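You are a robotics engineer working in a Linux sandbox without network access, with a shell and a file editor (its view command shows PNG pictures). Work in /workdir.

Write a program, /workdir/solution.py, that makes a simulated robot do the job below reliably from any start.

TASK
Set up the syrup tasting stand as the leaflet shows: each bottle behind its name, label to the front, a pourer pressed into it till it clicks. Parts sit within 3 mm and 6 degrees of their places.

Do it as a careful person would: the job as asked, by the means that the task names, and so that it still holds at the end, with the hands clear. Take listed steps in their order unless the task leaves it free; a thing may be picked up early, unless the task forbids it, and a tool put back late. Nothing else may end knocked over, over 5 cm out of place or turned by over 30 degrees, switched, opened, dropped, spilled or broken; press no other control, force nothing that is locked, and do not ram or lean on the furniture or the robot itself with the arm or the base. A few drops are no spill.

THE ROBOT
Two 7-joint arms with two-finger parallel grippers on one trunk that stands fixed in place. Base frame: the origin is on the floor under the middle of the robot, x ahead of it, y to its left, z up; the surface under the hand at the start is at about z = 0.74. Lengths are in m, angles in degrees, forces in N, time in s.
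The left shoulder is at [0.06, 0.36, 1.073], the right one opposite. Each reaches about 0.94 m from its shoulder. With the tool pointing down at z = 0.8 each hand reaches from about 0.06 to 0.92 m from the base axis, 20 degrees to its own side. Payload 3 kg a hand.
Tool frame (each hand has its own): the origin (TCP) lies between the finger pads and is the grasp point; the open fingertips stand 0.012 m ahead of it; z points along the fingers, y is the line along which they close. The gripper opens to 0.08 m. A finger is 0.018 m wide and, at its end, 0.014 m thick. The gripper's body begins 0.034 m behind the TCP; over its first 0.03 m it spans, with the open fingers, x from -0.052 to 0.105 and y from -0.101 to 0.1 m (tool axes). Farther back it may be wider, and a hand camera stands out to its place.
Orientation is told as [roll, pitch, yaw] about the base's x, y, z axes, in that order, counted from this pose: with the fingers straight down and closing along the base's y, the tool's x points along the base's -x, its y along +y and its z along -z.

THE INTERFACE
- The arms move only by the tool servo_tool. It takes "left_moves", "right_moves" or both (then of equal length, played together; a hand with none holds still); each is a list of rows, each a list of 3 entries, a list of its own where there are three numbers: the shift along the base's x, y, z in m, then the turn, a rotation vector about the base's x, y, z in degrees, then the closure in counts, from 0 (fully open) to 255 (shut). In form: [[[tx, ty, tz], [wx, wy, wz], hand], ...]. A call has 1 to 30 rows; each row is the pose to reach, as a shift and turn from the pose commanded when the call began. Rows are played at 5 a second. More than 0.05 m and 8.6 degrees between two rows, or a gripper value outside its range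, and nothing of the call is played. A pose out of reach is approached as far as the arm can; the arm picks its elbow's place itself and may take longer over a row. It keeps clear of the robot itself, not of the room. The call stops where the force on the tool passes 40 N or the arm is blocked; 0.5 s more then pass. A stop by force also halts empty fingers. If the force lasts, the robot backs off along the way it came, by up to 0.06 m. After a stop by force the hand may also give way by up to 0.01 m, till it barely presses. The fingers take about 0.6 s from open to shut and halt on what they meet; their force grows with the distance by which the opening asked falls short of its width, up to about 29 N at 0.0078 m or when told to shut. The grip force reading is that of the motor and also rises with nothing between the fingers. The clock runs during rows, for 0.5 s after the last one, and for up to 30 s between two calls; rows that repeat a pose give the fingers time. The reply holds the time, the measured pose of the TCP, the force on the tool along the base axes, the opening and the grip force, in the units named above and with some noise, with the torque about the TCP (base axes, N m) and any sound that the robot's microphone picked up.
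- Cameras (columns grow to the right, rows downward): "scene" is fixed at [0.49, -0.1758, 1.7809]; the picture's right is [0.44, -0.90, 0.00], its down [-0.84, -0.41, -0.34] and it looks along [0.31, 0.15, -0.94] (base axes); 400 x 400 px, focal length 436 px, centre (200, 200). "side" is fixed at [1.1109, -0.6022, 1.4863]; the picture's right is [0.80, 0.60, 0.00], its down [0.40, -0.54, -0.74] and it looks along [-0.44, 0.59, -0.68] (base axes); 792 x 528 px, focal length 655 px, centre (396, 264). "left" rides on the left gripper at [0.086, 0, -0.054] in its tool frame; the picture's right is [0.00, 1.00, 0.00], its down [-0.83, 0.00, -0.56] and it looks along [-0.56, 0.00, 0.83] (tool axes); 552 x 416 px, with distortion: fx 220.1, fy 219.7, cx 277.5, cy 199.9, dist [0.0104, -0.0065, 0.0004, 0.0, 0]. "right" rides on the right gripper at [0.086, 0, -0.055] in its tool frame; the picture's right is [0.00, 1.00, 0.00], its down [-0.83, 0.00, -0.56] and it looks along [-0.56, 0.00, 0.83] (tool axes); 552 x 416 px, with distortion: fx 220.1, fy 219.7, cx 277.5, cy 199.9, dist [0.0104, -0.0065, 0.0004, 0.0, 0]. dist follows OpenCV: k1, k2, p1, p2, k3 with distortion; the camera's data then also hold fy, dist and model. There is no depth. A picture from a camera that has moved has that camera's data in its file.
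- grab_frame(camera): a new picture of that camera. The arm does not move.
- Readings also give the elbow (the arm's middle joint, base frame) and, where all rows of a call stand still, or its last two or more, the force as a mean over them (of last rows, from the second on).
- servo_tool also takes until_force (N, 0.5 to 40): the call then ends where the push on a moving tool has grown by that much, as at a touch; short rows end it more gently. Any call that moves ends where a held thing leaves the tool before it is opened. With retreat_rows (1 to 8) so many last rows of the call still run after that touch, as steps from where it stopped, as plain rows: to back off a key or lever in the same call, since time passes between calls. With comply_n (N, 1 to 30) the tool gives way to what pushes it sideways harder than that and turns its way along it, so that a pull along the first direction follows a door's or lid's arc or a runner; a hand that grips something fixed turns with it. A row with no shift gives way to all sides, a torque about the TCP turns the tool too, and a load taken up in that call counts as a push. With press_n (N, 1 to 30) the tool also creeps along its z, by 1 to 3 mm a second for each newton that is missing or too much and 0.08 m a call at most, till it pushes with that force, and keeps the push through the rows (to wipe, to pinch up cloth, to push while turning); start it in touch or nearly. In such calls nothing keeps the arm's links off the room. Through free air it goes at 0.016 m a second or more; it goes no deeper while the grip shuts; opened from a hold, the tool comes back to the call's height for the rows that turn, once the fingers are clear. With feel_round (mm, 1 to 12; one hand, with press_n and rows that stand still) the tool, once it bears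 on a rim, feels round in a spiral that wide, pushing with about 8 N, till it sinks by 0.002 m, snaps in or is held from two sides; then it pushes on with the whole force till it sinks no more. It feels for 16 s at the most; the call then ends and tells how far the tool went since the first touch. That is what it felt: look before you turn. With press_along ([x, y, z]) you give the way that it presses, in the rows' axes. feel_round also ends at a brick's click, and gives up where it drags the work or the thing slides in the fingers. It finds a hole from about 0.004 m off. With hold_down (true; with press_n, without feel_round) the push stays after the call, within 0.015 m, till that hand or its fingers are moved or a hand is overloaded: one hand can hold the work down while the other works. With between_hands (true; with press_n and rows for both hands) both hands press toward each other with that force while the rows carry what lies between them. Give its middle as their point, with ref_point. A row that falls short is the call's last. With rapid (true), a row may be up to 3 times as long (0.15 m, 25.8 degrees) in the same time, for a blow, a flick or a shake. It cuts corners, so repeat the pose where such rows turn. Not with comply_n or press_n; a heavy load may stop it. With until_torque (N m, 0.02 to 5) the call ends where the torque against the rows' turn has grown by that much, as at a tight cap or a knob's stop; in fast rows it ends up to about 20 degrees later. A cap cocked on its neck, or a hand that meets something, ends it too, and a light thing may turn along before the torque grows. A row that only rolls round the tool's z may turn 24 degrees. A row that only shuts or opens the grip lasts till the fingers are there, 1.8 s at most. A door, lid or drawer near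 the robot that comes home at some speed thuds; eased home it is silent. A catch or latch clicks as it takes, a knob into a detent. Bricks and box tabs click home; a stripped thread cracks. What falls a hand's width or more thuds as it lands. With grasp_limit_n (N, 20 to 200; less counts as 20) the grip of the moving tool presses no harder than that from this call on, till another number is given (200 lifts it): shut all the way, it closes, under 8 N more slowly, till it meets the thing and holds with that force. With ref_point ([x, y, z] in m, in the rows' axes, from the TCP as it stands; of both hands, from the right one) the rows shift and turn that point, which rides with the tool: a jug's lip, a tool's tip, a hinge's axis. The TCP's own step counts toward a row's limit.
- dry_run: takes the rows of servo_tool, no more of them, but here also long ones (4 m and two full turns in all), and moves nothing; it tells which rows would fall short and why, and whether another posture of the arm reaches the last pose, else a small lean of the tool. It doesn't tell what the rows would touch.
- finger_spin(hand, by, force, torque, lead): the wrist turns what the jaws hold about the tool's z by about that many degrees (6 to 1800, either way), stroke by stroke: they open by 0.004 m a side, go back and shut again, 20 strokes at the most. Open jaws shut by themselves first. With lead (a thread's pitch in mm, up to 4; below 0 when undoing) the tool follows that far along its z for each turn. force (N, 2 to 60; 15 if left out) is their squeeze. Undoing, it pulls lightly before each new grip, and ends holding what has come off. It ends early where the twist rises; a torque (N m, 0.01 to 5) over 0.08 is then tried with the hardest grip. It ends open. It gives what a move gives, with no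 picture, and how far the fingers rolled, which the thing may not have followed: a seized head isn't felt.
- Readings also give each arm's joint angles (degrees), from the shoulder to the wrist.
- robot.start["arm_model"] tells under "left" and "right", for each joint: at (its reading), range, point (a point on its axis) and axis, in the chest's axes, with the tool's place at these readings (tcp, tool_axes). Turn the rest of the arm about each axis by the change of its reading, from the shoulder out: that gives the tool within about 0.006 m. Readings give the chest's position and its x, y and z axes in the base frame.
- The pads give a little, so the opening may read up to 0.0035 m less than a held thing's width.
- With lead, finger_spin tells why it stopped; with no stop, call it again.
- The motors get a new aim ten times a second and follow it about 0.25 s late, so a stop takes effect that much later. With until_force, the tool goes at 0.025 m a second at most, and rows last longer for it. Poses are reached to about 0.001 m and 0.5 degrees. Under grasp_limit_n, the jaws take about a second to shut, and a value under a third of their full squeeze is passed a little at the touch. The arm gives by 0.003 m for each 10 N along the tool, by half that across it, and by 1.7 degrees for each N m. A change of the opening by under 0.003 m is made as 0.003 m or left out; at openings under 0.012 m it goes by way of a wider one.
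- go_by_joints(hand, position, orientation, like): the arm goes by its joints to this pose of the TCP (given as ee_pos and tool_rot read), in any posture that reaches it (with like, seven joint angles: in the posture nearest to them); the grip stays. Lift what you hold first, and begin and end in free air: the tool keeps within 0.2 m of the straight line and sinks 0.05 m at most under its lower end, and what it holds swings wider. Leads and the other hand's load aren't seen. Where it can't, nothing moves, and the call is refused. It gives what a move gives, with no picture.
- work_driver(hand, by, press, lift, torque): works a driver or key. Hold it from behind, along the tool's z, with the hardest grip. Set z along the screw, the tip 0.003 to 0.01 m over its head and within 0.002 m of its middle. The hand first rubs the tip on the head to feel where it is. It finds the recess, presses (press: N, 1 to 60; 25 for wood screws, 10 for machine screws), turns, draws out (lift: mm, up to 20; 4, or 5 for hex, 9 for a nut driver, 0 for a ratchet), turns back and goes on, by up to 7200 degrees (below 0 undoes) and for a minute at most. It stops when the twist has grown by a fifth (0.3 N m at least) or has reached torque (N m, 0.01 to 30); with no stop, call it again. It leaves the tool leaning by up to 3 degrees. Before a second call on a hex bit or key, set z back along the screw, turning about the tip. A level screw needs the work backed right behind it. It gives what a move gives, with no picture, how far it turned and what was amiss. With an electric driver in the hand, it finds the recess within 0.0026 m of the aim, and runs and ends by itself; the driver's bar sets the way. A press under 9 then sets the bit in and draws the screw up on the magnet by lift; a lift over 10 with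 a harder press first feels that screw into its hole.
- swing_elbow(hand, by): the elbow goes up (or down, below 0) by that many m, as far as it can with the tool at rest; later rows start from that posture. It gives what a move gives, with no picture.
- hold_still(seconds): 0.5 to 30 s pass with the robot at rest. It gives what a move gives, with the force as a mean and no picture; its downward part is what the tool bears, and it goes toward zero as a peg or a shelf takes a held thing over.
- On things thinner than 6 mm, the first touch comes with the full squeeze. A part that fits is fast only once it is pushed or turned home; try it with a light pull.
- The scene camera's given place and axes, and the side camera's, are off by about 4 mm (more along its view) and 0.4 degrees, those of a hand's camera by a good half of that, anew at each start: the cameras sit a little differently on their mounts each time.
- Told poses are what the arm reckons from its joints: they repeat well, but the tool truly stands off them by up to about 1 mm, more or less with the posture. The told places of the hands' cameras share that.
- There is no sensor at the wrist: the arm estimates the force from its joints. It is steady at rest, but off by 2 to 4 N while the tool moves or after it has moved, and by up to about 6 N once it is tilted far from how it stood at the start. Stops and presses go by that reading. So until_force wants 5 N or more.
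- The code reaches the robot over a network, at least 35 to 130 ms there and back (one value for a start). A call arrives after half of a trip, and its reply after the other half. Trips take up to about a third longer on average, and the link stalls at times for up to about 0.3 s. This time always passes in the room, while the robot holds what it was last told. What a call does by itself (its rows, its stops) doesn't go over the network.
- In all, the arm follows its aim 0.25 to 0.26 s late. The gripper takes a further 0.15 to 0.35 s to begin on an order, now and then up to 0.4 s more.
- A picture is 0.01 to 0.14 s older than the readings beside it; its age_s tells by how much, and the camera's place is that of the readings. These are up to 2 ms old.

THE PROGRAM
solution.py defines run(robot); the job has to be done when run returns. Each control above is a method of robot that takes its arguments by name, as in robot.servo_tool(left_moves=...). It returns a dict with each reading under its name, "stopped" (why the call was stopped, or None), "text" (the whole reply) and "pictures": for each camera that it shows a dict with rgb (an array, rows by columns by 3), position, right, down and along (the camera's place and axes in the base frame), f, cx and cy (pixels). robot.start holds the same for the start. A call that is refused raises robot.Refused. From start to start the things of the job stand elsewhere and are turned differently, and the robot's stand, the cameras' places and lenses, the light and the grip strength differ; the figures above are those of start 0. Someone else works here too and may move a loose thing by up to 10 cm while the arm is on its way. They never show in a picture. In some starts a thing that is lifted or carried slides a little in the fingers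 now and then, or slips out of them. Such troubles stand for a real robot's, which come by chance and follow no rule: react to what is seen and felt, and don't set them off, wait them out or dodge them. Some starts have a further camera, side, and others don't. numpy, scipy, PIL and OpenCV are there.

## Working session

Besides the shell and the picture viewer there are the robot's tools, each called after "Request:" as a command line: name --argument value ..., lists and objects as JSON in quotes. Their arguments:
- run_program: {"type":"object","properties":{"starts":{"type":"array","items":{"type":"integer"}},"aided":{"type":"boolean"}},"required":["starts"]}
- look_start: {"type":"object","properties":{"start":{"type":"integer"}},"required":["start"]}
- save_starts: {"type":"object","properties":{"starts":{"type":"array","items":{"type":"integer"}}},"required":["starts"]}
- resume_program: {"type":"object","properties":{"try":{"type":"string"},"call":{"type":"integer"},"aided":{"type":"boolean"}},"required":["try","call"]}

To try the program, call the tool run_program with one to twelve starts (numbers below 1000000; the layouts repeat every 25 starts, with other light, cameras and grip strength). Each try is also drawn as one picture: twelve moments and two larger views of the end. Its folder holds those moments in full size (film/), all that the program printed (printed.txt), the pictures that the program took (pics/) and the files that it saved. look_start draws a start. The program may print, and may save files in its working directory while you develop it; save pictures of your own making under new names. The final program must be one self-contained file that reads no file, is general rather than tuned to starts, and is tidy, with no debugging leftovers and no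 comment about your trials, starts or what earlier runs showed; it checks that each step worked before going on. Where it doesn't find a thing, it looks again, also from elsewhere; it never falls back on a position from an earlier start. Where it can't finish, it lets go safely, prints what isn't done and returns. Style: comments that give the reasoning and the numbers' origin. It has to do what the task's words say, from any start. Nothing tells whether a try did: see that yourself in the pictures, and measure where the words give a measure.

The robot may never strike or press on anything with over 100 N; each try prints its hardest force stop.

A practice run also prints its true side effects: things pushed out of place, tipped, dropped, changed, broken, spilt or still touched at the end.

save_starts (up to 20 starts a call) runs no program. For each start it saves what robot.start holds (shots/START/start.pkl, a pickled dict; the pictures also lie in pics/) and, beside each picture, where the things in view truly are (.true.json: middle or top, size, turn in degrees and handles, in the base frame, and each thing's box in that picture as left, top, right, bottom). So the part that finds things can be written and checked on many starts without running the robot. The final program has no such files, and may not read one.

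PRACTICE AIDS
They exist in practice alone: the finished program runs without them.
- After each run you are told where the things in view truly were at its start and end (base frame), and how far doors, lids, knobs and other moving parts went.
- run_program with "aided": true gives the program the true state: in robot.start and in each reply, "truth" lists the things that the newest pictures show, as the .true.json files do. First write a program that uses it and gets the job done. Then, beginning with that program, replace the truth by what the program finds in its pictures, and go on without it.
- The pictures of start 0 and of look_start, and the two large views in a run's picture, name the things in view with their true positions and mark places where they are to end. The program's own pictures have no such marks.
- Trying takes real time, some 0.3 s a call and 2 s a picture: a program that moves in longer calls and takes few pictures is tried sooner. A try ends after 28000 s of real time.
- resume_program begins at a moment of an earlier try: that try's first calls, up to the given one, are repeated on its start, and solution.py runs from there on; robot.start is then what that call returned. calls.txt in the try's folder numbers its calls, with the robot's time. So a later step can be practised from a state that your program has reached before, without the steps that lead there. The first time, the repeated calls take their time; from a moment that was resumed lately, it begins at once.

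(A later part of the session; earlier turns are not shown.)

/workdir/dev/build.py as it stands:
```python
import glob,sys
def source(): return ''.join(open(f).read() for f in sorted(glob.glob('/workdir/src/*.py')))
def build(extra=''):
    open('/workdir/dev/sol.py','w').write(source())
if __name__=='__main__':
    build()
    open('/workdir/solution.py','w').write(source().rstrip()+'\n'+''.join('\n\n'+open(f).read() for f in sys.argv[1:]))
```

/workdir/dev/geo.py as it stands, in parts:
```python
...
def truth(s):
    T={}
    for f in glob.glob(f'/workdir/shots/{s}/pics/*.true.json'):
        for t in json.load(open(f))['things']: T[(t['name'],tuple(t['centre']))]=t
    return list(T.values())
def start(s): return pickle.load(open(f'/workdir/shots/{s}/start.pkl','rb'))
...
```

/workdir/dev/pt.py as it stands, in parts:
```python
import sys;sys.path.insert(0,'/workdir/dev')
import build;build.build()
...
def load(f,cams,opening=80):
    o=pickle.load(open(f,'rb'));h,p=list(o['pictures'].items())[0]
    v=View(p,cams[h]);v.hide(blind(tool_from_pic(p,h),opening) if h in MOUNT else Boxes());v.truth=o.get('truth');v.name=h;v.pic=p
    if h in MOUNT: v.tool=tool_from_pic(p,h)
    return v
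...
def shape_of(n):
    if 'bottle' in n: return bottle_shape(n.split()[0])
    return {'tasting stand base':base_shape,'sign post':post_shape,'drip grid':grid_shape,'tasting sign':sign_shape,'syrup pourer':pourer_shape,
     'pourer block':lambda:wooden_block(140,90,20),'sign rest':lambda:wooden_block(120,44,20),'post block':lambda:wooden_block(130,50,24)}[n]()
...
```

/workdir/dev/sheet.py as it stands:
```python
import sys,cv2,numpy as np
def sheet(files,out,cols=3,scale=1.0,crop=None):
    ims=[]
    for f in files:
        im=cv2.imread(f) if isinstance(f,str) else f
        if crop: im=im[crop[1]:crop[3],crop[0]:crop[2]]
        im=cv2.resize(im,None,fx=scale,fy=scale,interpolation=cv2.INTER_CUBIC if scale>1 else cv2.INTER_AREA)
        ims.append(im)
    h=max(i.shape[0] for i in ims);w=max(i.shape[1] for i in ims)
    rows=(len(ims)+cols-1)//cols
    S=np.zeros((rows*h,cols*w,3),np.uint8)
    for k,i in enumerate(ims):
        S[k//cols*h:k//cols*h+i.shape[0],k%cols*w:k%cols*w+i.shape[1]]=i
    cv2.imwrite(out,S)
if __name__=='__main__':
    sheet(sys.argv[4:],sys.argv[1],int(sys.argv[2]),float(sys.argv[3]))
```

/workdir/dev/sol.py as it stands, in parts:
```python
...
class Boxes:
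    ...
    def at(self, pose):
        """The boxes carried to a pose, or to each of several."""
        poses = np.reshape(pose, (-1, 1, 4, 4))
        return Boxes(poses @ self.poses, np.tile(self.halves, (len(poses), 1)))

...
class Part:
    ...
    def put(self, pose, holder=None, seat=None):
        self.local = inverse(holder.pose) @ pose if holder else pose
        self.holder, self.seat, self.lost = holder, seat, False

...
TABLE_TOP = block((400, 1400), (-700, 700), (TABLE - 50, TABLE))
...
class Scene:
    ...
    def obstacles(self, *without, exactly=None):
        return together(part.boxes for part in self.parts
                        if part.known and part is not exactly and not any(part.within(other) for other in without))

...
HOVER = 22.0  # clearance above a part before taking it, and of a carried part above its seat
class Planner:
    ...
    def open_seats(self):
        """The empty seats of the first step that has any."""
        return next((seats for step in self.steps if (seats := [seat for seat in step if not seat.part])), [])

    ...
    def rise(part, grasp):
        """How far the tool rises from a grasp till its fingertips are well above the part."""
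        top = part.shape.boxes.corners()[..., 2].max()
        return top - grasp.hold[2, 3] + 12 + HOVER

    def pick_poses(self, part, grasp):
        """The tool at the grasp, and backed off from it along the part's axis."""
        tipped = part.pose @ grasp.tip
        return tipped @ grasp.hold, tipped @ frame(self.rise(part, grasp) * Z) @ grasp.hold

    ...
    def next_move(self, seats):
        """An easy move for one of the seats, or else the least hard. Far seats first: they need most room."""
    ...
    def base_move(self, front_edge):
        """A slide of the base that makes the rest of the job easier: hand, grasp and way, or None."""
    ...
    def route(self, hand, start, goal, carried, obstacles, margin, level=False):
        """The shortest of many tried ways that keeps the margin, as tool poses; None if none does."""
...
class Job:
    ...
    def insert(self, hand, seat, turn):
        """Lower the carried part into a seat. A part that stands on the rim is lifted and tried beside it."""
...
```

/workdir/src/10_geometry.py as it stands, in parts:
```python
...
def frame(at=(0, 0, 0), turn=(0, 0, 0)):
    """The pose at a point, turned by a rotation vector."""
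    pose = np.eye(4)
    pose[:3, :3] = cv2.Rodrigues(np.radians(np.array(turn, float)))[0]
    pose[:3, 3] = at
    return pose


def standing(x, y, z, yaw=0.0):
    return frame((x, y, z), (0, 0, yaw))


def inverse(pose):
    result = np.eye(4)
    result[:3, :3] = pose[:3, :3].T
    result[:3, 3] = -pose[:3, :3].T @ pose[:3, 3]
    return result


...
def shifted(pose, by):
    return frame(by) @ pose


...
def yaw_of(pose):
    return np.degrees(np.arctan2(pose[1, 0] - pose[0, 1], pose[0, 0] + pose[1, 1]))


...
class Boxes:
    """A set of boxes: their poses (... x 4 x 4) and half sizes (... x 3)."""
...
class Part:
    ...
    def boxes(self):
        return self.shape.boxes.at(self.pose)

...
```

```bash
cd /workdir; wc -l src/*.py; cat > dev/plansim.py <<'E'
import sys;sys.path.insert(0,'/workdir/dev')
from pt import *
import geo,types
LEAF={0:(930,274,-86),2:(945,253,-104),4:(996,406,-90),8:(915,280,-98),11:(1011,253,-102),13:(975,298,-74),1:(933,370,-84),3:(975,292,-92),6:(939,427,-100),9:(930,334,-84),12:(978,361,-80),16:(963,274,-84)}
def make(s):
    robot=types.SimpleNamespace(start=geo.start(s));job=Job(robot);S=job.scene;T=geo.truth(s)
    def of(n): return [t for t in T if n in t['name']]
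    def pose(t): return standing(t['centre'][0]*1000,t['centre'][1]*1000,740,t['yaw'])
    S.base.put(pose(of('base')[0]));S.grid.put(pose(of('grid')[0]))
    for b in S.bottles:b.put(pose(of(b.name.split()[0])[0]))
    P=of('syrup');c=np.mean([t['centre'] for t in P],0);S.pourer_block.put(pose(dict(centre=c,yaw=P[0]['yaw']))@frame((0,5,0)))
    P=of('sign post');S.post_block.put(pose(dict(centre=np.mean([t['centre'] for t in P],0),yaw=P[0]['yaw'])))
    S.rest.put(pose(of('tasting sign')[0]))
    if s in LEAF: S.leaflet.put(standing(*LEAF[s][:2],740,LEAF[s][2]))
    else: S.leaflet.put(S.rest.pose@frame((-50,85,0)))
    S.unread=set();job.front_edge=531.
    for h in job.hands:h.aim=h.local=h.park
    return job
def sim(s):
    job=make(s);S=job.scene;P=job.planner;log=[];t0=time.time();step=None
    def goto(hand,goal):
        carried=hand.load.boxes.at(inverse(hand.pose)) if hand.load else Boxes()
        for m in(20.,8.):
            way=P.route(hand,hand.pose,goal,carried,S.obstacles(hand)+TABLE_TOP,m)
            if way:break
        hand.aim=hand.local=goal
        return '!!!' if not way else ('' if m==20 else '~')
    n=0
    while (seats:=P.open_seats()):
        move=P.next_move(seats)
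        fresh,step=seats[0] not in (step or []),next(x for x in P.steps if seats[0] in x)
        if (not move or fresh and (move.cost>1.5 or move.part in S.bottles)) and n<4:
            t=time.time();sl=P.base_move(job.front_edge)
            if sl:
                h,g,way=sl;old=S.base.pose;S.base.put(way[-1]@inverse(g.hold));n+=1
                log.append(f'BASE({old[0,3]:.0f},{old[1,3]:.0f},{yaw_of(old):.0f})>({S.base.pose[0,3]:.0f},{S.base.pose[1,3]:.0f},{yaw_of(S.base.pose):.0f}) {h.name[0]} g{g.cost:.1f} legs{len(way)} {time.time()-t:.0f}s');continue
        if not move: log.append('FAIL '+seats[0].name);break
        h,p,g,seat=move.hand,move.part,move.grasp,move.seat
        for o in job.hands:
            if o is not h:o.aim=o.local=o.park
        low,high=P.pick_poses(p,g);a=goto(h,high);h.load=p;p.put(high@inverse(g.hold),h.jaws)
        a+=goto(h,shifted(seat.pose(move.turn),(seat.depth+HOVER)*Z)@g.hold)
        h.load=None;p.put(seat.pose(move.turn),seat.holder,seat);h.aim=h.local=shifted(p.pose@g.hold,P.rise(p,g)*Z)
        log.append(f'{p.name[:3]}{h.name[0].upper()}{move.cost:.1f}'+('n' if g.width==20.8 else 'c' if g.width==20.5 else '')+a)
    print(s,f'{time.time()-t0:.0f}s',' '.join(log),flush=True)
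if __name__=='__main__':
    for s in map(int,sys.argv[1:]): sim(s)
E
python3 dev/build.py >/dev/null; cp /workdir/runs/009_start0/solution.py solution.py
(timeout 550 python3 dev/plansim.py $(seq 0 2 24) > /tmp/o1 2>&1 &  timeout 550 python3 dev/plansim.py $(seq 1 2 24) > /tmp/o2 2>&1; wait); cat /tmp/o1 /tmp/o2
```

```text
  245 src/10_geometry.py
   97 src/20_shapes.py
  193 src/30_vision.py
  135 src/40_scene.py
  120 src/50_hand.py
  266 src/60_plan.py
  277 src/70_job.py
 1333 total
0 10s driR1.4 BASE(830,-134,10)>(716,-100,10) r g0.3 legs1 7s graR0.0 minL0.5 rosL0.0 lemL0.0 FAIL the caramel bottle in its pocket
2 7s driR0.4 BASE(801,-211,4)>(641,-140,79) r g0.0 legs2 3s carL0.0 graL0.9 minL0.0 rosL1.2~ lemR1.5n pouR0.0 pouR0.0 pouR0.0 pouR0.0 pouR0.0 posR0.4 posR0.4 sigL0.8
4 4s driL0.3 graL0.4 minL0.0 rosL0.0 lemL0.0 carL2.5n pouR0.0 pouR0.0 pouR0.0 pouR0.4 pouR0.9 posR0.4 posR2.4 sigL2.8
6 38s BASE(811,25,13)>(851,20,-32) l g0.6 legs1 8s driL1.4 rosL0.5 lemL0.2 FAIL the mint bottle in its pocket
8 25s BASE(908,-183,24)>(836,-160,9) r g0.6 legs1 9s driR0.4 BASE(836,-160,9)>(746,-100,24) r g0.3 legs2 13s rosL0.6 lemL0.4 carR1.7 minL2.5n graL3.5n~ pouR1.1 pouR0.0 pouR0.0 pouR0.0 FAIL a pourer in the caramel bottle
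10 3s driR1.4 BASE(848,-40,-163)>(626,-40,-88) r g0.6 legs2 2s carL0.0 graL0.4 minL0.0 rosL0.0 lemL0.0 pouR0.0 pouR0.0 pouR0.0 pouR0.0 pouR0.0 posR0.0 posR0.0 sigL0.4
12 9s BASE(702,-35,-87)>(656,-40,-87) r g0.0 legs1 5s FAIL the drip grid in its trough
14 6s driL0.0 BASE(714,88,-85)>(701,40,-55) l g0.0 legs1 4s graL0.0 minL0.0 lemL0.4 rosL1.5n~ carL2.5n pouR0.4 pouL0.0 pouR0.0 pouR0.0 pouR0.0 posR1.1 posR2.1 sigL0.7
16 4s driR0.4 BASE(838,-192,2)>(716,-140,-13) r g0.1 legs1 2s carR0.6 minL1.0 rosL0.0 lemL0.0 graR0.6~ pouR0.6 pouR0.0 pouR0.0 pouR0.0 pouR0.0 posR0.0 posR1.5 sigL1.4
18 4s driR0.0 BASE(787,-28,-80)>(671,-40,-65) r g0.4 legs1 2s graL0.4 minL0.0 rosL0.0 lemL0.0 carL2.5n pouR0.0 pouR0.0 pouR0.0 pouR0.0 pouR0.0 posR0.4 posR1.0 sigL2.1
20 12s BASE(841,-22,158)>(806,20,-172) r g0.6 legs1 10s driL0.4 BASE(806,20,-172)>(641,0,-82) r g0.3 legs2 1s carL0.0 graL0.0 minL0.0 rosL0.0 lemL0.0 pouR0.0 pouR0.0 pouR0.0 pouR0.0 pouR0.0 posR0.0 posR0.4 sigL0.7
22 14s driR0.8 BASE(833,-55,-23)>(746,-60,112) r g0.6 legs2 10s lemR0.7 minL0.5 carL0.0 graL1.2~ rosL3.4n~ pouR0.0 pouR0.0 pouR0.0 pouR0.0 pouR2.5c posR0.0 posR0.0 sigL1.3
24 7s BASE(676,25,-100)>(671,40,-70) l g0.0 legs1 4s FAIL the drip grid in its trough
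1 7s driL0.3 BASE(745,1,-92)>(656,0,-77) r g0.1 legs1 4s carL0.4 graL0.0 rosL0.0 lemR1.1 minL0.0~ pouR0.0 pouR0.0 pouR0.0 pouR0.0 pouR0.0 posR1.0 posR0.4 sigL0.3
3 15s driR0.8 BASE(816,-87,-175)>(746,-60,-160) r g0.3 legs1 13s minL1.0 graL0.2 carL0.0 rosL3.1n lemR5.1n~ pouR1.0 pouR0.0 pouR0.0 FAIL a pourer in the lemon bottle
5 4s driL0.3 BASE(748,-9,-95)>(641,-40,-80) r g0.1 legs2 2s carL0.4 graL0.0 minL0.0 rosL0.1 lemL0.0 pouR0.0 pouR0.0 pouR0.0 pouR0.0 pouR0.0 posR0.0 posR0.4 sigL3.1
7 3s driL0.0 BASE(738,-37,-89)>(656,-40,-74) r g0.1 legs1 2s carL1.0 graL0.0 minL0.0 rosL0.0 lemL0.0 pouR0.0 pouR0.0 pouR0.0 pouR0.0 pouR0.0 posR1.0 posR1.0 sigL0.7
9 8s driL0.0 BASE(717,23,-86)>(641,-20,-86) l g0.1 legs1 4s carL0.1 minL0.0 lemL0.0 graL1.5n~ rosL1.5n~ pouR0.0 pouR0.0 pouR0.0 pouR0.0 pouR0.0 posR0.0 posR0.4 sigL0.7
11 18s driR0.8 BASE(807,-116,170)>(716,-120,-175) r g0.1 legs1 15s graR0.0 carL0.0 minL2.5n lemR3.4n rosL4.0n~ pouR0.0 pouR0.2 pouR0.6 pouR3.3c FAIL a pourer in the lemon bottle
13 14s BASE(887,-73,-20)>(746,-40,100) r g2.0 legs2 11s driR1.8 BASE(746,-40,100)>(701,-60,130) l g0.0 legs1 2s lemR0.0 minL0.4 graL0.0 carL0.5 rosL2.5n~ pouR0.0 pouR0.0 pouR0.0 pouR0.0 pouR0.0 posR0.7 posR0.0 sigL1.0
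15 4s driL0.0 BASE(754,-3,-92)>(686,0,-62) l g0.4 legs1 2s graL0.1 minL0.0 rosL0.0 lemL0.0 carL2.5n pouR0.0 pouR0.0 pouR0.0 pouR0.0 pouR0.0 posR1.0 posR2.4 sigL0.7
17 4s driL0.0 BASE(768,0,-95)>(671,20,-65) l g0.4 legs2 3s carL1.0 graL1.1 minL0.0 rosL0.0 lemL0.0 pouR0.0 pouR0.0 pouR0.0 pouR0.0 pouR0.0 posR0.6 posR0.4 sigL1.2
19 4s driL0.0 graL0.0 minL0.4 rosL0.0 lemL0.4 carL1.9n pouR0.0 pouR0.0 pouR0.0 pouR0.4 pouR1.0 posR0.4 posR2.8 sigL1.1
21 7s driR1.1 BASE(850,-48,-14)>(671,-0,91) r g0.9 legs2 4s lemL0.0 rosL0.0 minL1.2 carL0.4 graL1.5n~ pouR0.0 pouR0.0 pouR0.0 pouR0.0 pouR0.0 posR0.0 posR0.0 sigL0.6
23 5s driL0.0 BASE(757,81,-92)>(701,80,-47) l g0.1 legs1 2s graL0.0 minL0.4 rosL0.0 lemL1.5n carL1.9n~ pouR0.5 pouR0.4 pouR0.4 pouR0.3 pouR0.2 posR1.0~ posR1.8 sigL1.8
```

```bash
cd /workdir && ls -la . src dev && wc -l src/*.py && cat src/00* src/10_geometry.py
```

```text
.:
total 40
drwxr-xr-x  9 agent agent 4096 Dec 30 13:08 .
drwxr-xr-x 22 root  root  4096 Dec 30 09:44 ..
drwxr-xr-x  2 agent agent 4096 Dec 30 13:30 dev
drwxr-xr-x  2 agent agent 4096 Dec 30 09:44 pics
drwxr-xr-x 20 agent agent 4096 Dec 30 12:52 runs
drwxr-xr-x 27 agent agent 4096 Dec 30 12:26 shots
-rw-r--r--  1 agent agent 3629 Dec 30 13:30 solution.py
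drwxr-xr-x  2 agent agent 4096 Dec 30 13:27 src
drwxr-xr-x  3 agent agent 4096 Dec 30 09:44 start0
drwxr-xr-x  2 agent agent 4096 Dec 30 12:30 v

dev:
total 120
drwxr-xr-x 2 agent agent  4096 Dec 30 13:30 .
drwxr-xr-x 9 agent agent  4096 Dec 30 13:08 ..
-rw-r--r-- 1 agent agent   339 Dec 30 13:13 build.py
-rw-r--r-- 1 agent agent  2580 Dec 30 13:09 colstat.py
-rw-r--r-- 1 agent agent   590 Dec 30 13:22 ed.py
-rw-r--r-- 1 agent agent  1466 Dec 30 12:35 geo.py
-rw-r--r-- 1 agent agent  1242 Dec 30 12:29 kin.py
-rw-r--r-- 1 agent agent  2874 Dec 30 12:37 lib0.py
-rw-r--r-- 1 agent agent  2974 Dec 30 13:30 plansim.py
-rw-r--r-- 1 agent agent  3051 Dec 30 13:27 pt.py
-rw-r--r-- 1 agent agent   367 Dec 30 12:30 sh.py
-rw-r--r-- 1 agent agent   715 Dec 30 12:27 sheet.py
-rw-r--r-- 1 agent agent 67029 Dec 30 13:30 sol.py
-rw-r--r-- 1 agent agent   655 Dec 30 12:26 tab.py

src:
total 88
drwxr-xr-x 2 agent agent  4096 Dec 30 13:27 .
drwxr-xr-x 9 agent agent  4096 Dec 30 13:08 ..
-rw-r--r-- 1 agent agent  9736 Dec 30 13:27 10_geometry.py
-rw-r--r-- 1 agent agent  4425 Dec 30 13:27 20_shapes.py
-rw-r--r-- 1 agent agent 10589 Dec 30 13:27 30_vision.py
-rw-r--r-- 1 agent agent  7446 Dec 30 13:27 40_scene.py
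-rw-r--r-- 1 agent agent  6443 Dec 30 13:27 50_hand.py
-rw-r--r-- 1 agent agent 15217 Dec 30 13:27 60_plan.py
-rw-r--r-- 1 agent agent 13173 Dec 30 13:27 70_job.py
  245 src/10_geometry.py
   97 src/20_shapes.py
  193 src/30_vision.py
  135 src/40_scene.py
  120 src/50_hand.py
  266 src/60_plan.py
  277 src/70_job.py
 1333 total
import collections
import copy
import itertools

import cv2
import numpy as np
from scipy.linalg import block_diag
from scipy.ndimage import gaussian_filter1d

# ---------------------------------------------------------------- geometry
# Lengths are in mm and angles in degrees throughout; a pose is a 4 x 4 matrix.

X, Y, Z = np.eye(3)
TABLE = 740.0


def frame(at=(0, 0, 0), turn=(0, 0, 0)):
    """The pose at a point, turned by a rotation vector."""
    pose = np.eye(4)
    pose[:3, :3] = cv2.Rodrigues(np.radians(np.array(turn, float)))[0]
    pose[:3, 3] = at
    return pose


def standing(x, y, z, yaw=0.0):
    return frame((x, y, z), (0, 0, yaw))


def inverse(pose):
    result = np.eye(4)
    result[:3, :3] = pose[:3, :3].T
    result[:3, 3] = -pose[:3, :3].T @ pose[:3, 3]
    return result


def apply(pose, points):
    return np.asarray(points, float) @ pose[:3, :3].T + pose[:3, 3]


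def shifted(pose, by):
    return frame(by) @ pose


def rotation_vector(pose):
    return np.degrees(cv2.Rodrigues(np.ascontiguousarray(pose[:3, :3]))[0].ravel())


def yaw_of(pose):
    return np.degrees(np.arctan2(pose[1, 0] - pose[0, 1], pose[0, 0] + pose[1, 1]))


def lean_of(pose):
    return np.degrees(np.arccos(np.clip(pose[2, 2], -1, 1)))


def wrap(angle):
    return (angle + 180) % 360 - 180


def norm(vectors):
    return np.linalg.norm(vectors, axis=-1)


def unit(vectors):
    return vectors / np.maximum(norm(vectors), 1e-9)[..., None]


def ramp(values, zero, one):
    """0 at `zero`, 1 at `one` and beyond, linear between."""
    return np.clip((values - zero) / (one - zero), 0, 1)


class Boxes:
    """A set of boxes: their poses (... x 4 x 4) and half sizes (... x 3)."""

    def __init__(self, poses=(), halves=()):
        self.poses = np.reshape(poses, (-1, 4, 4))
        self.halves = np.reshape(halves, (-1, 3))

    def __add__(self, other):
        return Boxes(np.concatenate([self.poses, other.poses]), np.concatenate([self.halves, other.halves]))

    def at(self, pose):
        """The boxes carried to a pose, or to each of several."""
        poses = np.reshape(pose, (-1, 1, 4, 4))
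        return Boxes(poses @ self.poses, np.tile(self.halves, (len(poses), 1)))

    def grown(self, margin):
        return Boxes(self.poses, self.halves + margin)

    def corners(self):
        local = np.array(list(itertools.product((-1, 1), repeat=3))) * self.halves[:, None]
        return local @ self.poses[:, :3, :3].transpose(0, 2, 1) + self.poses[:, None, :3, 3]

    def cut(self, eye, points):
        """Which lines of sight from the eye to the points pass through which box (points x boxes)."""
        axes, middles = self.poses[:, :3, :3], self.poses[:, :3, 3]
        start = np.einsum('bi,bij->bj', eye - middles, axes)
        way = np.einsum('pi,bij->pbj', points - eye, axes) + 1e-9
        near, far = (-self.halves - start) / way, (self.halves - start) / way
        enter, leave = np.minimum(near, far).max(2), np.maximum(near, far).min(2)
        return (enter < leave) & (enter < 1) & (leave > 0)

    def gap(self, other, horizon=30.0):
        """The least distance to another set, up to the horizon; never overrated (separating axes)."""
        apart = other.poses[None, :, :3, 3] - self.poses[:, None, :3, 3]
        span = [np.einsum('bij,bj->bi', np.abs(s.poses[:, :3, :3]), s.halves) for s in (self, other)]
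        i, j = np.nonzero((np.abs(apart) < span[0][:, None] + span[1][None] + horizon).all(2))
        if not len(i):
            return horizon
        a, b = self.poses[i, :3, :3].transpose(0, 2, 1), other.poses[j, :3, :3].transpose(0, 2, 1)
        crossed = np.cross(a[:, :, None], b[:, None]).reshape(-1, 9, 3) + 1e-6 * a[:, :1]
        axes = np.concatenate([a, b, unit(crossed)], 1)
        extent = sum((np.abs(axes @ own.transpose(0, 2, 1)) * halves[:, None]).sum(2)
                     for own, halves in ((a, self.halves[i]), (b, other.halves[j])))
        return min(horizon, (np.abs((axes * apart[i, j][:, None]).sum(2)) - extent).max(1).min())


def block(x, y, z, pose=np.eye(4)):
    """One box, given by its limits along each axis."""
    limits = np.array([x, y, z], float)
    return Boxes(pose @ frame(limits.mean(1)), np.ptp(limits, axis=1) / 2)


def together(box_sets):
    box_sets = [Boxes(), *box_sets]
    return Boxes(np.concatenate([s.poses for s in box_sets]), np.concatenate([s.halves for s in box_sets]))


class Shape:
    """A rigid shape: boxes for collisions and hiding, edges to fit, and colour probes to search with."""

    def __init__(self, colour, spacing=2.5):
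        self.colour, self.spacing = colour, spacing
        self.boxes = Boxes()
        self.probes = []
        # One row for each sample: point, tangent, the normals of the two faces, rounding, box, is a mark.
        self.edges = np.zeros((0, 15))

    def _samples(self, points, tangents, first, second, rounding=0.0, mark=False):
        rows = np.zeros((len(points), 15))
        for column, vectors in zip((0, 3, 6, 9), (points, tangents, first, second)):
            rows[:, column:column + 3] = vectors
        rows[:, 12:] = rounding, len(self.boxes.halves) - 1, mark
        self.edges = np.vstack([self.edges, rows])

    def _line(self, start, end, *faces, **kind):
        count = max(1, int(norm(end - start) / self.spacing))
        shares = (np.arange(count)[:, None] + 1) / (count + 1)
        self._samples(start + shares * (end - start), unit(end - start), *faces, **kind)

    def _circle(self, z, radius):
        angles = np.linspace(0, 2 * np.pi, int(2 * np.pi * radius / self.spacing), endpoint=False)
        out = np.outer(np.cos(angles), X) + np.outer(np.sin(angles), Y)
        return z * Z + radius * out, np.cross(Z, out), out

    def box(self, x, y, z, rounding=0.0):
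        added = block(x, y, z)
        self.boxes += added
        middle, half = added.poses[0, :3, 3], added.halves[0] - rounding
        for axis, a, b in itertools.product(range(3), (-1, 1), (-1, 1)):
            along, first, second = np.roll(np.eye(3), -axis, 0) * [[1], [a], [b]]
            at = middle + (first + second) * half
            self._line(at - along * half, at + along * half, first, second, rounding=rounding)
        return self

    def cylinder(self, radius, z):
        self.boxes += block((-radius, radius), (-radius, radius), z)
        self._line(z[0] * Z, z[1] * Z, 0, 0, rounding=radius)
        for height, face in zip(z, (-Z, Z)):
            points, tangents, out = self._circle(height, radius)
            self._samples(points, tangents, face, out)
        return self

    def solid(self, boxes):
        """Volume whose edges are not worth fitting."""
        self.boxes += boxes
        return self

    def mark(self, start, end, face, darker):
        """An edge drawn on a face, with the direction of its darker side."""
        self._line(np.array(start, float), np.array(end, float), face, darker, mark=True)
        return self

    def recess(self, x, y, z, length, width):
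        """A darker rectangle in the top of the last box."""
        for along, out in ((X * length, Y * width), (Y * width, X * length)):
            for side in (-1, 1):
                at = np.array([x, y, z]) + side * out / 2
                self.mark(at - along / 2, at + along / 2, Z, -side * unit(out))
        return self

    def bore(self, z, radius):
        """A darker circle in the top of the last cylinder."""
        points, tangents, out = self._circle(z, radius)
        self._samples(points, tangents, Z, -out, mark=True)
        return self

    def probe(self, xs, ys, zs, weight=1.0, colour=None):
        """Points that should show the colour, or should not if the weight is negative."""
        points = np.array(list(itertools.product(xs, ys, zs)), float)
        self.probes.append((colour or self.colour, points, weight))
        return self

    def contour(self, eye):
        """The edge samples that show from the eye: points, tangents, inward directions, boxes, marks."""
        points, tangents, first, second = (self.edges[:, k:k + 3] for k in (0, 3, 6, 9))
        rounding, boxes, marks = self.edges[:, 12:13], self.edges[:, 13].astype(int), self.edges[:, 14] > 0
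        rays = unit(points - eye)
        across = unit(np.cross(tangents, rays))
        # A mark seen at a grazing angle is too narrow to tell its two sides apart.
        pick = marks & ((first * rays).sum(1) < -0.3)
        found = [(points[pick], tangents[pick], second[pick], boxes[pick], marks[pick])]
        for out in (across, -across):
            pick = ~marks & ((out * first).sum(1) >= 0) & ((out * second).sum(1) >= 0)
            found.append(((points + rounding * out)[pick], tangents[pick], -out[pick], boxes[pick], marks[pick]))
        return [np.concatenate(column) for column in zip(*found)]


class Part:
    """A thing and where it is believed to be: on the table, or in a holder (another part or a hand)."""

    def __init__(self, name, shape, local=None, holder=None):
        self.name, self.shape, self.local, self.holder = name, shape, local, holder
        self.lost, self.seat = local is None, None

    @property
    def known(self):
        return not self.lost and (self.holder is None or self.holder.known)

    @property
    def pose(self):
        return self.holder.pose @ self.local if self.holder else self.local

    @property
    def boxes(self):
        return self.shape.boxes.at(self.pose)

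    def put(self, pose, holder=None, seat=None):
        self.local = inverse(holder.pose) @ pose if holder else pose
        self.holder, self.seat, self.lost = holder, seat, False

    def within(self, other):
        return self is other or (self.holder is not None and self.holder.within(other))
cat: 'src/00*': No such file or directory
```

```bash
cd /workdir && cat src/20_shapes.py src/30_vision.py
```

```text
# ---------------------------------------------------------------- the parts of the kit
# Each has its origin in the middle of its foot, with z up and its front toward -y. The sizes were
# measured in pictures, and checked with the fingers' opening and by touch.

FLAVOURS = ('lemon', 'rose', 'mint', 'grape', 'caramel')
POCKETS = (-112, -56, 0, 56, 112)
SOCKETS = (-140, 140)


def base_shape():
    shape = Shape('wood', 4).box((-160, 160), (-68, 68), (1.5, 26))
    for x in POCKETS:
        shape.recess(x, 6, 26, 42, 42)
    for x in SOCKETS:
        shape.recess(x, 50, 26, 19.3, 19.3)
    shape.recess(0, -43.3, 26, 242.8, 33.5)
    shape.probe(range(-150, 151, 25), (-62, 60), [24]).probe((-152, 152), (-40, -10, 20), [24])
    shape.probe(range(-150, 151, 50), (-82, 82), [24], -1).probe((-174, 174), (-45, 0, 45), [24], -1)
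    return shape


def grid_shape():
    shape = Shape(None).box((-120, 120), (-15, 15), (0, 16), rounding=1.5)
    for x in range(-110, 111, 10):
        shape.recess(x, 0, 16, 4, 20)
    shape.probe(range(-110, 111, 10), (-5, 5), [16], 1, 'striped')
    shape.probe(range(-110, 111, 20), (-28, 28), [16], -0.5, 'striped')
    return shape.probe((-135, 135), (-5, 5), [16], -0.3, 'striped')


def bottle_shape(flavour):
    shape = Shape(flavour).box((-19.9, 19.9), (-19.9, 19.9), (0, 76), rounding=3)
    shape.cylinder(10.3, (80, 98)).bore(98, 7)
    shape.probe((-14, 0, 14), (-14, 0, 14), [72]).probe([0], [0], (10, 40, 90))
    return shape.probe((-30, 30), (-14, 14), [72], -0.5).probe((-14, 14), (-30, 30), [72], -0.5)


def pourer_shape():
    shape = Shape('dark', 1.5).cylinder(6.5, (0, 14)).cylinder(10.8, (15.3, 27.8))
    shape.solid(block((-3, 3), (-13, 8), (28.5, 61)))
    return shape.probe((-5, 5), (-5, 5), [22], 0.4)


def post_shape():
    shape = Shape('dark').box((-9, 9), (-9, 9), (0, 175))
    return shape.probe((-4, 4), (-4, 4), (40, 90, 140)).probe((-22, 22), [0], (40, 90, 140), -0.5)


def sign_shape():
    shape = Shape('teal', 4).box((-158, 158), (-2, 2), (0, 60))
    shape.probe(range(-150, 151, 20), [0], (20, 52), 2)
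    return shape.probe((-170, 170), [0], (20, 52), -0.5)


def wooden_block(length, width, height):
    x, y = length / 2, width / 2
    shape = Shape('wood').box((-x, x), (-y, y), (0, height))
    shape.probe(np.linspace(6 - x, x - 6, 7), (6 - y, y - 6), [height - 2])
    shape.probe(np.linspace(6 - x, x - 6, 4), (-y - 12, y + 12), [height - 2], -0.7)
    return shape.probe((-x - 12, x + 12), (6 - y, y - 6), [height - 2], -0.7)


def leaflet_shape():
    """An A3 sheet leaning back on a stand. It is only an obstacle, told by its drawings of sign and base."""
    slope = frame(turn=(-31, 0, 0))
    shape = Shape(None).solid(block((-215, 215), (-5, 10), (0, 310), slope) + block((-215, 215), (0, 160), (0, 5)))
    for colour, spots in (('teal', ((-70, 97), (-45, 94), (-20, 91), (30, 106), (55, 103), (85, 100))),
                          ('wood', ((-180, 199), (-150, 195), (-120, 191), (115, 84), (150, 84), (190, 84)))):
        shape.probes.append((colour, apply(slope, [(x, 0, z) for x, z in spots]), 1.0))
    return shape


def pads_shape():
    """The edges of the open fingers' black pads, in the tool frame."""
    shape = Shape(None, 0.25).solid(block((0, 0), (0, 0), (0, 0)))
    for side in (-1, 1):
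        shape.mark((9, side * 49.3, -4), (9, side * 49.3, 8), X, -side * Y)
        shape.mark((9, side * 41, 9.2), (9, side * 48, 9.2), X, -Z)
        shape.mark((-9, side * 40.5, -5.5), (-9, side * 45, -5.5), X, Z)
    return shape


def finger_boxes(opening):
    """Both fingers in the tool frame; they slant outward toward the gripper's body."""
    finger = together(block(*limits) for limits in (
        ((-9, 9), (0, 14), (-10, 12)), ((-10, 10), (4, 21), (-22, -10)), ((-11, 11), (8, 28), (-34, -22))))
    return finger.at([standing(0, opening / 2, 0), standing(0, -opening / 2, 0, 180)])


# The rest of the hand: body, a housing on one side, the camera on the other, the wrist and its knob.
HAND = together(block(*limits) for limits in (
    ((-21, 21), (-101, 101), (-112, -34)), ((-52, -20), (-16, 16), (-80, -40)), ((20, 112), (-14, 14), (-83, -47)),
    ((-45, 45), (-45, 45), (-260, -110)), ((-20, 20), (-95, 95), (-150, -110))))
BODY_EDGE = block((-21, 21), (-101, 101), (-42, -34))  # as much of the body as its own camera sees
TABLE_TOP = block((400, 1400), (-700, 700), (TABLE - 50, TABLE))


# ---------------------------------------------------------------- pictures

# Hue limits and least saturation of each colour, once the picture is balanced on the white table.
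HUES = {'rose': (-17, 7, 0.28), 'caramel': (9, 26.5, 0.26), 'wood': (26.5, 40, 0.32), 'lemon': (41, 58, 0.38),
        'mint': (116, 150, 0.24), 'teal': (155, 196, 0.15), 'grape': (244, 274, 0.24)}


def has_colour(rgb, colour):
    """How surely balanced pixels (rows x columns x 3) are of that colour, from 0 to 1."""
    hue, saturation, value = cv2.split(cv2.cvtColor(np.maximum(rgb, 0), cv2.COLOR_RGB2HSV))
    if colour == 'dark':
        return ramp(value, 0.42, 0.30) * ramp(saturation, 0.5, 0.3)
    if colour == 'white':
        return ramp(value, 0.42, 0.55) * ramp(saturation, 0.2, 0.12)
    low, high, least = HUES[colour]
    off = np.abs(wrap(hue - (low + high) / 2)) - (high - low) / 2
    return ramp(off, 1.5, -1.5) * ramp(saturation, least - 0.06, least + 0.06) * ramp(value, 0.05, 0.12)


class Camera:
    """A camera's mount: the correction to its told pose, and how well that is known."""

    def __init__(self, shift, turn):
        self.correction = np.eye(4)
        self.information = np.diag(np.repeat([shift, turn], 3) ** -2.0)


class View:
    """One picture, with the camera's pose and what of the robot was in the way."""

    def __init__(self, picture, camera):
        self.camera = camera
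        self.told = frame(1000 * np.asarray(picture['position']))
        left, _, right = np.linalg.svd(np.array([picture[axis] for axis in ('right', 'down', 'along')]).T)
        self.told[:3, :3] = left @ right
        self.focal = np.array([picture['f'], picture.get('fy', picture['f'])])
        self.centre = np.array([picture['cx'], picture['cy']]) - 0.5  # from the picture's corner to its first pixel
        self.lens = picture.get('dist', np.zeros(5))
        self.rgb = picture['rgb'].astype(np.float32)
        self.free, self.masks = None, {}
        self.hide(Boxes())
        self.rgb /= self._white()

    def hide(self, boxes):
        """Leave out the picture's border, and the pixels that the boxes cover."""
        self.free = np.pad(np.ones(np.subtract(self.rgb.shape[:2], 6), np.float32), 3)
        for corners in boxes.corners():
            cv2.fillConvexPoly(self.free, cv2.convexHull(np.rint(self.pixels(corners)).astype(np.int32)), 0)

    def unhidden(self):
        view = copy.copy(self)
        view.hide(Boxes())
        return view

    @property
    def pose(self):
        return self.told @ self.camera.correction

    @property
    def eye(self):
        return self.pose[:3, 3]

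    def _white(self):
        """The table's colour: the brighter half of what shows where the table is."""
        points = np.array(list(itertools.product(range(570, 950, 10), range(-550, 550, 10), [TABLE])), float)
        points = points[self.sees(points)]
        colours = self.sample(self.rgb, self.pixels(points)) if len(points) > 20 else self.rgb.reshape(-1, 3)
        brightness = colours.min(1)
        return np.median(colours[brightness >= np.percentile(brightness, 60)], 0)

    def pixels(self, points):
        local = apply(inverse(self.pose), points)
        x, y = np.moveaxis(np.clip(local[..., :2] / np.maximum(local[..., 2:], 1e-3), -3, 3), -1, 0)
        k1, k2, p1, p2, k3 = self.lens
        r2 = np.minimum(x * x + y * y, 4)
        radial = 1 + r2 * (k1 + r2 * (k2 + r2 * k3))
        return self.centre + self.focal * np.stack([x * radial + 2 * p1 * x * y + p2 * (r2 + 2 * x * x),
                                                    y * radial + 2 * p2 * x * y + p1 * (r2 + 2 * y * y)], -1)

    def sees(self, points, obstacles=Boxes()):
        return (self.sample(self.free, self.pixels(points)) > 0.9) & ~obstacles.cut(self.eye, points).any(1)

    @staticmethod
    def sample(image, pixels):
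        """The image's values at a list or a table of pixel positions."""
        if not len(pixels):
            return np.zeros(pixels.shape[:-1] + image.shape[2:])
        table = pixels.astype(np.float32).reshape(len(pixels), -1, 2)
        return cv2.remap(image, table, None, cv2.INTER_LINEAR, borderMode=cv2.BORDER_REPLICATE).reshape(
            pixels.shape[:-1] + image.shape[2:])

    def mask(self, colour):
        """Where the picture has a colour, or the grid's grey stripes."""
        if colour not in self.masks:
            smooth = cv2.GaussianBlur(self.rgb, (0, 0), 0.8)
            if colour == 'striped':
                value = smooth.max(2)
                dips = cv2.morphologyEx(value, cv2.MORPH_BLACKHAT, np.ones((9, 9), np.uint8))
                dips *= ramp(np.ptp(smooth, axis=2), 0.16, 0.08)
                self.masks[colour] = ramp(cv2.GaussianBlur(dips, (0, 0), 2.5), 0.03, 0.1)
            else:
                self.masks[colour] = has_colour(smooth, colour)
        return self.masks[colour]

    def edges(self, part, others, reach):
        """Look for the part's edges within `reach` pixels of where they are expected.

        Returns the expected points, the pixels that each moves across its edge for 1 mm along x, y
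        and z, how many pixels further in the edge was found, and how clear it is (0 to 1)."""
        pose, eye = part.pose, self.eye
        points, tangents, inward, boxes, marks = part.shape.contour(apply(inverse(pose), eye))
        points, tangents, inward = apply(pose, points), tangents @ pose[:3, :3].T, inward @ pose[:3, :3].T
        hidden = part.boxes.grown(-0.2).cut(eye, points) & (boxes[:, None] != np.arange(len(part.boxes.halves)))
        keep = self.sees(points, others) & ~hidden.any(1)
        if not keep.any():
            return np.zeros((0, 3)), np.zeros((0, 3)), np.zeros(0), np.zeros(0)
        points, tangents, inward, marks = points[keep], tangents[keep], inward[keep], marks[keep]
        at = self.pixels(points)
        motion = np.stack([self.pixels(points + axis) - at for axis in (X, Y, Z)], 2)
        along = unit(np.einsum('pij,pj->pi', motion, tangents))
        across = along[:, ::-1] * (1, -1)
        across *= np.sign(np.einsum('pi,pij,pj->p', across, motion, inward))[:, None]
        # Profiles across the edge in half pixels, each the mean of three neighbouring lines.
        steps = np.arange(-2 * reach - 6, 2 * reach + 7) / 2
        lines = at[:, None] + steps[:, None] * across[:, None]
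        profiles = sum(self.sample(self.rgb, lines + k * along[:, None]) for k in (-1, 0, 1)) / 3
        slopes = 2 * gaussian_filter1d(profiles, 1.5, axis=1, order=1)
        strength = np.where(marks[:, None], np.maximum(-slopes.mean(2), 0), norm(slopes) / np.sqrt(3))
        clear = ramp(strength, 0.008, 0.04)
        if part.shape.colour:
            # At the outline the part's colour has to begin; other edges count for little.
            own = has_colour(gaussian_filter1d(profiles, 1.5, axis=1), part.shape.colour)
            begins = np.maximum(np.roll(own, -5, 1), np.roll(own, -3, 1)) - np.roll(own, 6, 1)
            clear *= np.where(marks[:, None], 1, 0.15 + 0.85 * np.clip(begins, 0, 1))
        peaks = (strength > np.roll(strength, 1, 1)) & (strength >= np.roll(strength, -1, 1))
        clear *= peaks & (np.abs(steps) <= reach)
        rows = np.arange(len(at))
        best = np.clip((clear * strength ** 0.5 * np.exp(-(steps / reach) ** 2)).argmax(1), 1, len(steps) - 2)
        before, peak, after = (strength[rows, best + k] for k in (-1, 0, 1))
        offsets = steps[best] + np.clip(0.25 * (after - before) / (2 * peak - before - after + 1e-9), -0.5, 0.5)
        return points, np.einsum('pi,pij->pj', across, motion), offsets, clear[rows, best]


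# How far a pose may be off before a fit: along and about the part's own x, y, z.
ON_TABLE = (15, 15, 0.01, 0.001, 0.001, 15)
NUDGED = (3, 3, 0.01, 0.001, 0.001, 3)


def fit(views, parts, loose, cameras=(), reaches=(6, 4, 3, 2, 2), noise=1.0):
    """Move the loose parts (part: its doubt) and the cameras till the models' edges meet the pictures'.

    What a loose part holds moves with it and counts for it. Returns, for each part involved, how many
    edge samples should show and the share of them that do."""
    parts = [part for part in parts if part.known]
    others = {part: [other for other in parts if other is not part]
              for part in parts if any(part.within(root) for root in loose)}
    movers = list(loose) + list(cameras)
    prior = block_diag(*(np.diag(np.power(doubt, -2.0)) for doubt in loose.values()),
                       *(camera.information for camera in cameras))
    moved = np.zeros(len(prior))
    for reach in reaches:
        rows, found = [], []
        for part, view in itertools.product(others, views):
            hiding = together(other.boxes.grown(1.0) for other in others[part])
            points, gain, offsets, clear = view.edges(part, hiding, reach)
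            row = np.zeros((len(points), len(movers), 6))
            for k, mover in enumerate(movers):
                if mover is view.camera or part.within(mover):
                    pose, sign = (view.pose, -1) if mover is view.camera else (mover.pose, 1)
                    row[:, k, :3] = sign * gain @ pose[:3, :3]
                    row[:, k, 3:] = sign * np.radians(np.cross(points - pose[:3, 3], gain) @ pose[:3, :3])
            rows.append(row.reshape(len(points), len(prior)))
            found.append((part, offsets, clear))
        rows, offsets, clear = np.vstack(rows), *(np.concatenate([f[k] for f in found]) for k in (1, 2))
        step = np.zeros(len(prior))
        for scale in np.geomspace(reach, max(0.5, reach / 4), 5):
            weighted = rows.T * (clear / (noise * (1 + ((offsets - rows @ step) / scale) ** 2)) ** 2)
            information = weighted @ rows + prior
            step = np.linalg.solve(information, weighted @ offsets - prior @ moved)
        moved += step
        for mover, change in zip(movers, step.reshape(-1, 6)):
            if mover in loose:
                mover.local = mover.local @ frame(change[:3], change[3:])
            else:
                mover.correction = mover.correction @ frame(change[:3], change[3:])
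    for k, camera in enumerate(cameras, len(loose)):
        camera.information = np.linalg.inv(np.linalg.inv(information)[6 * k:6 * k + 6, 6 * k:6 * k + 6])
    met = (np.abs(offsets - rows @ step) < 1.0) & (clear > 0.3)
    owner = np.concatenate([[list(others).index(part)] * len(values) for part, values, _ in found])
    return {part: (int((owner == k).sum()), met[owner == k].sum() / max(1, (owner == k).sum()))
            for k, part in enumerate(others)}
```

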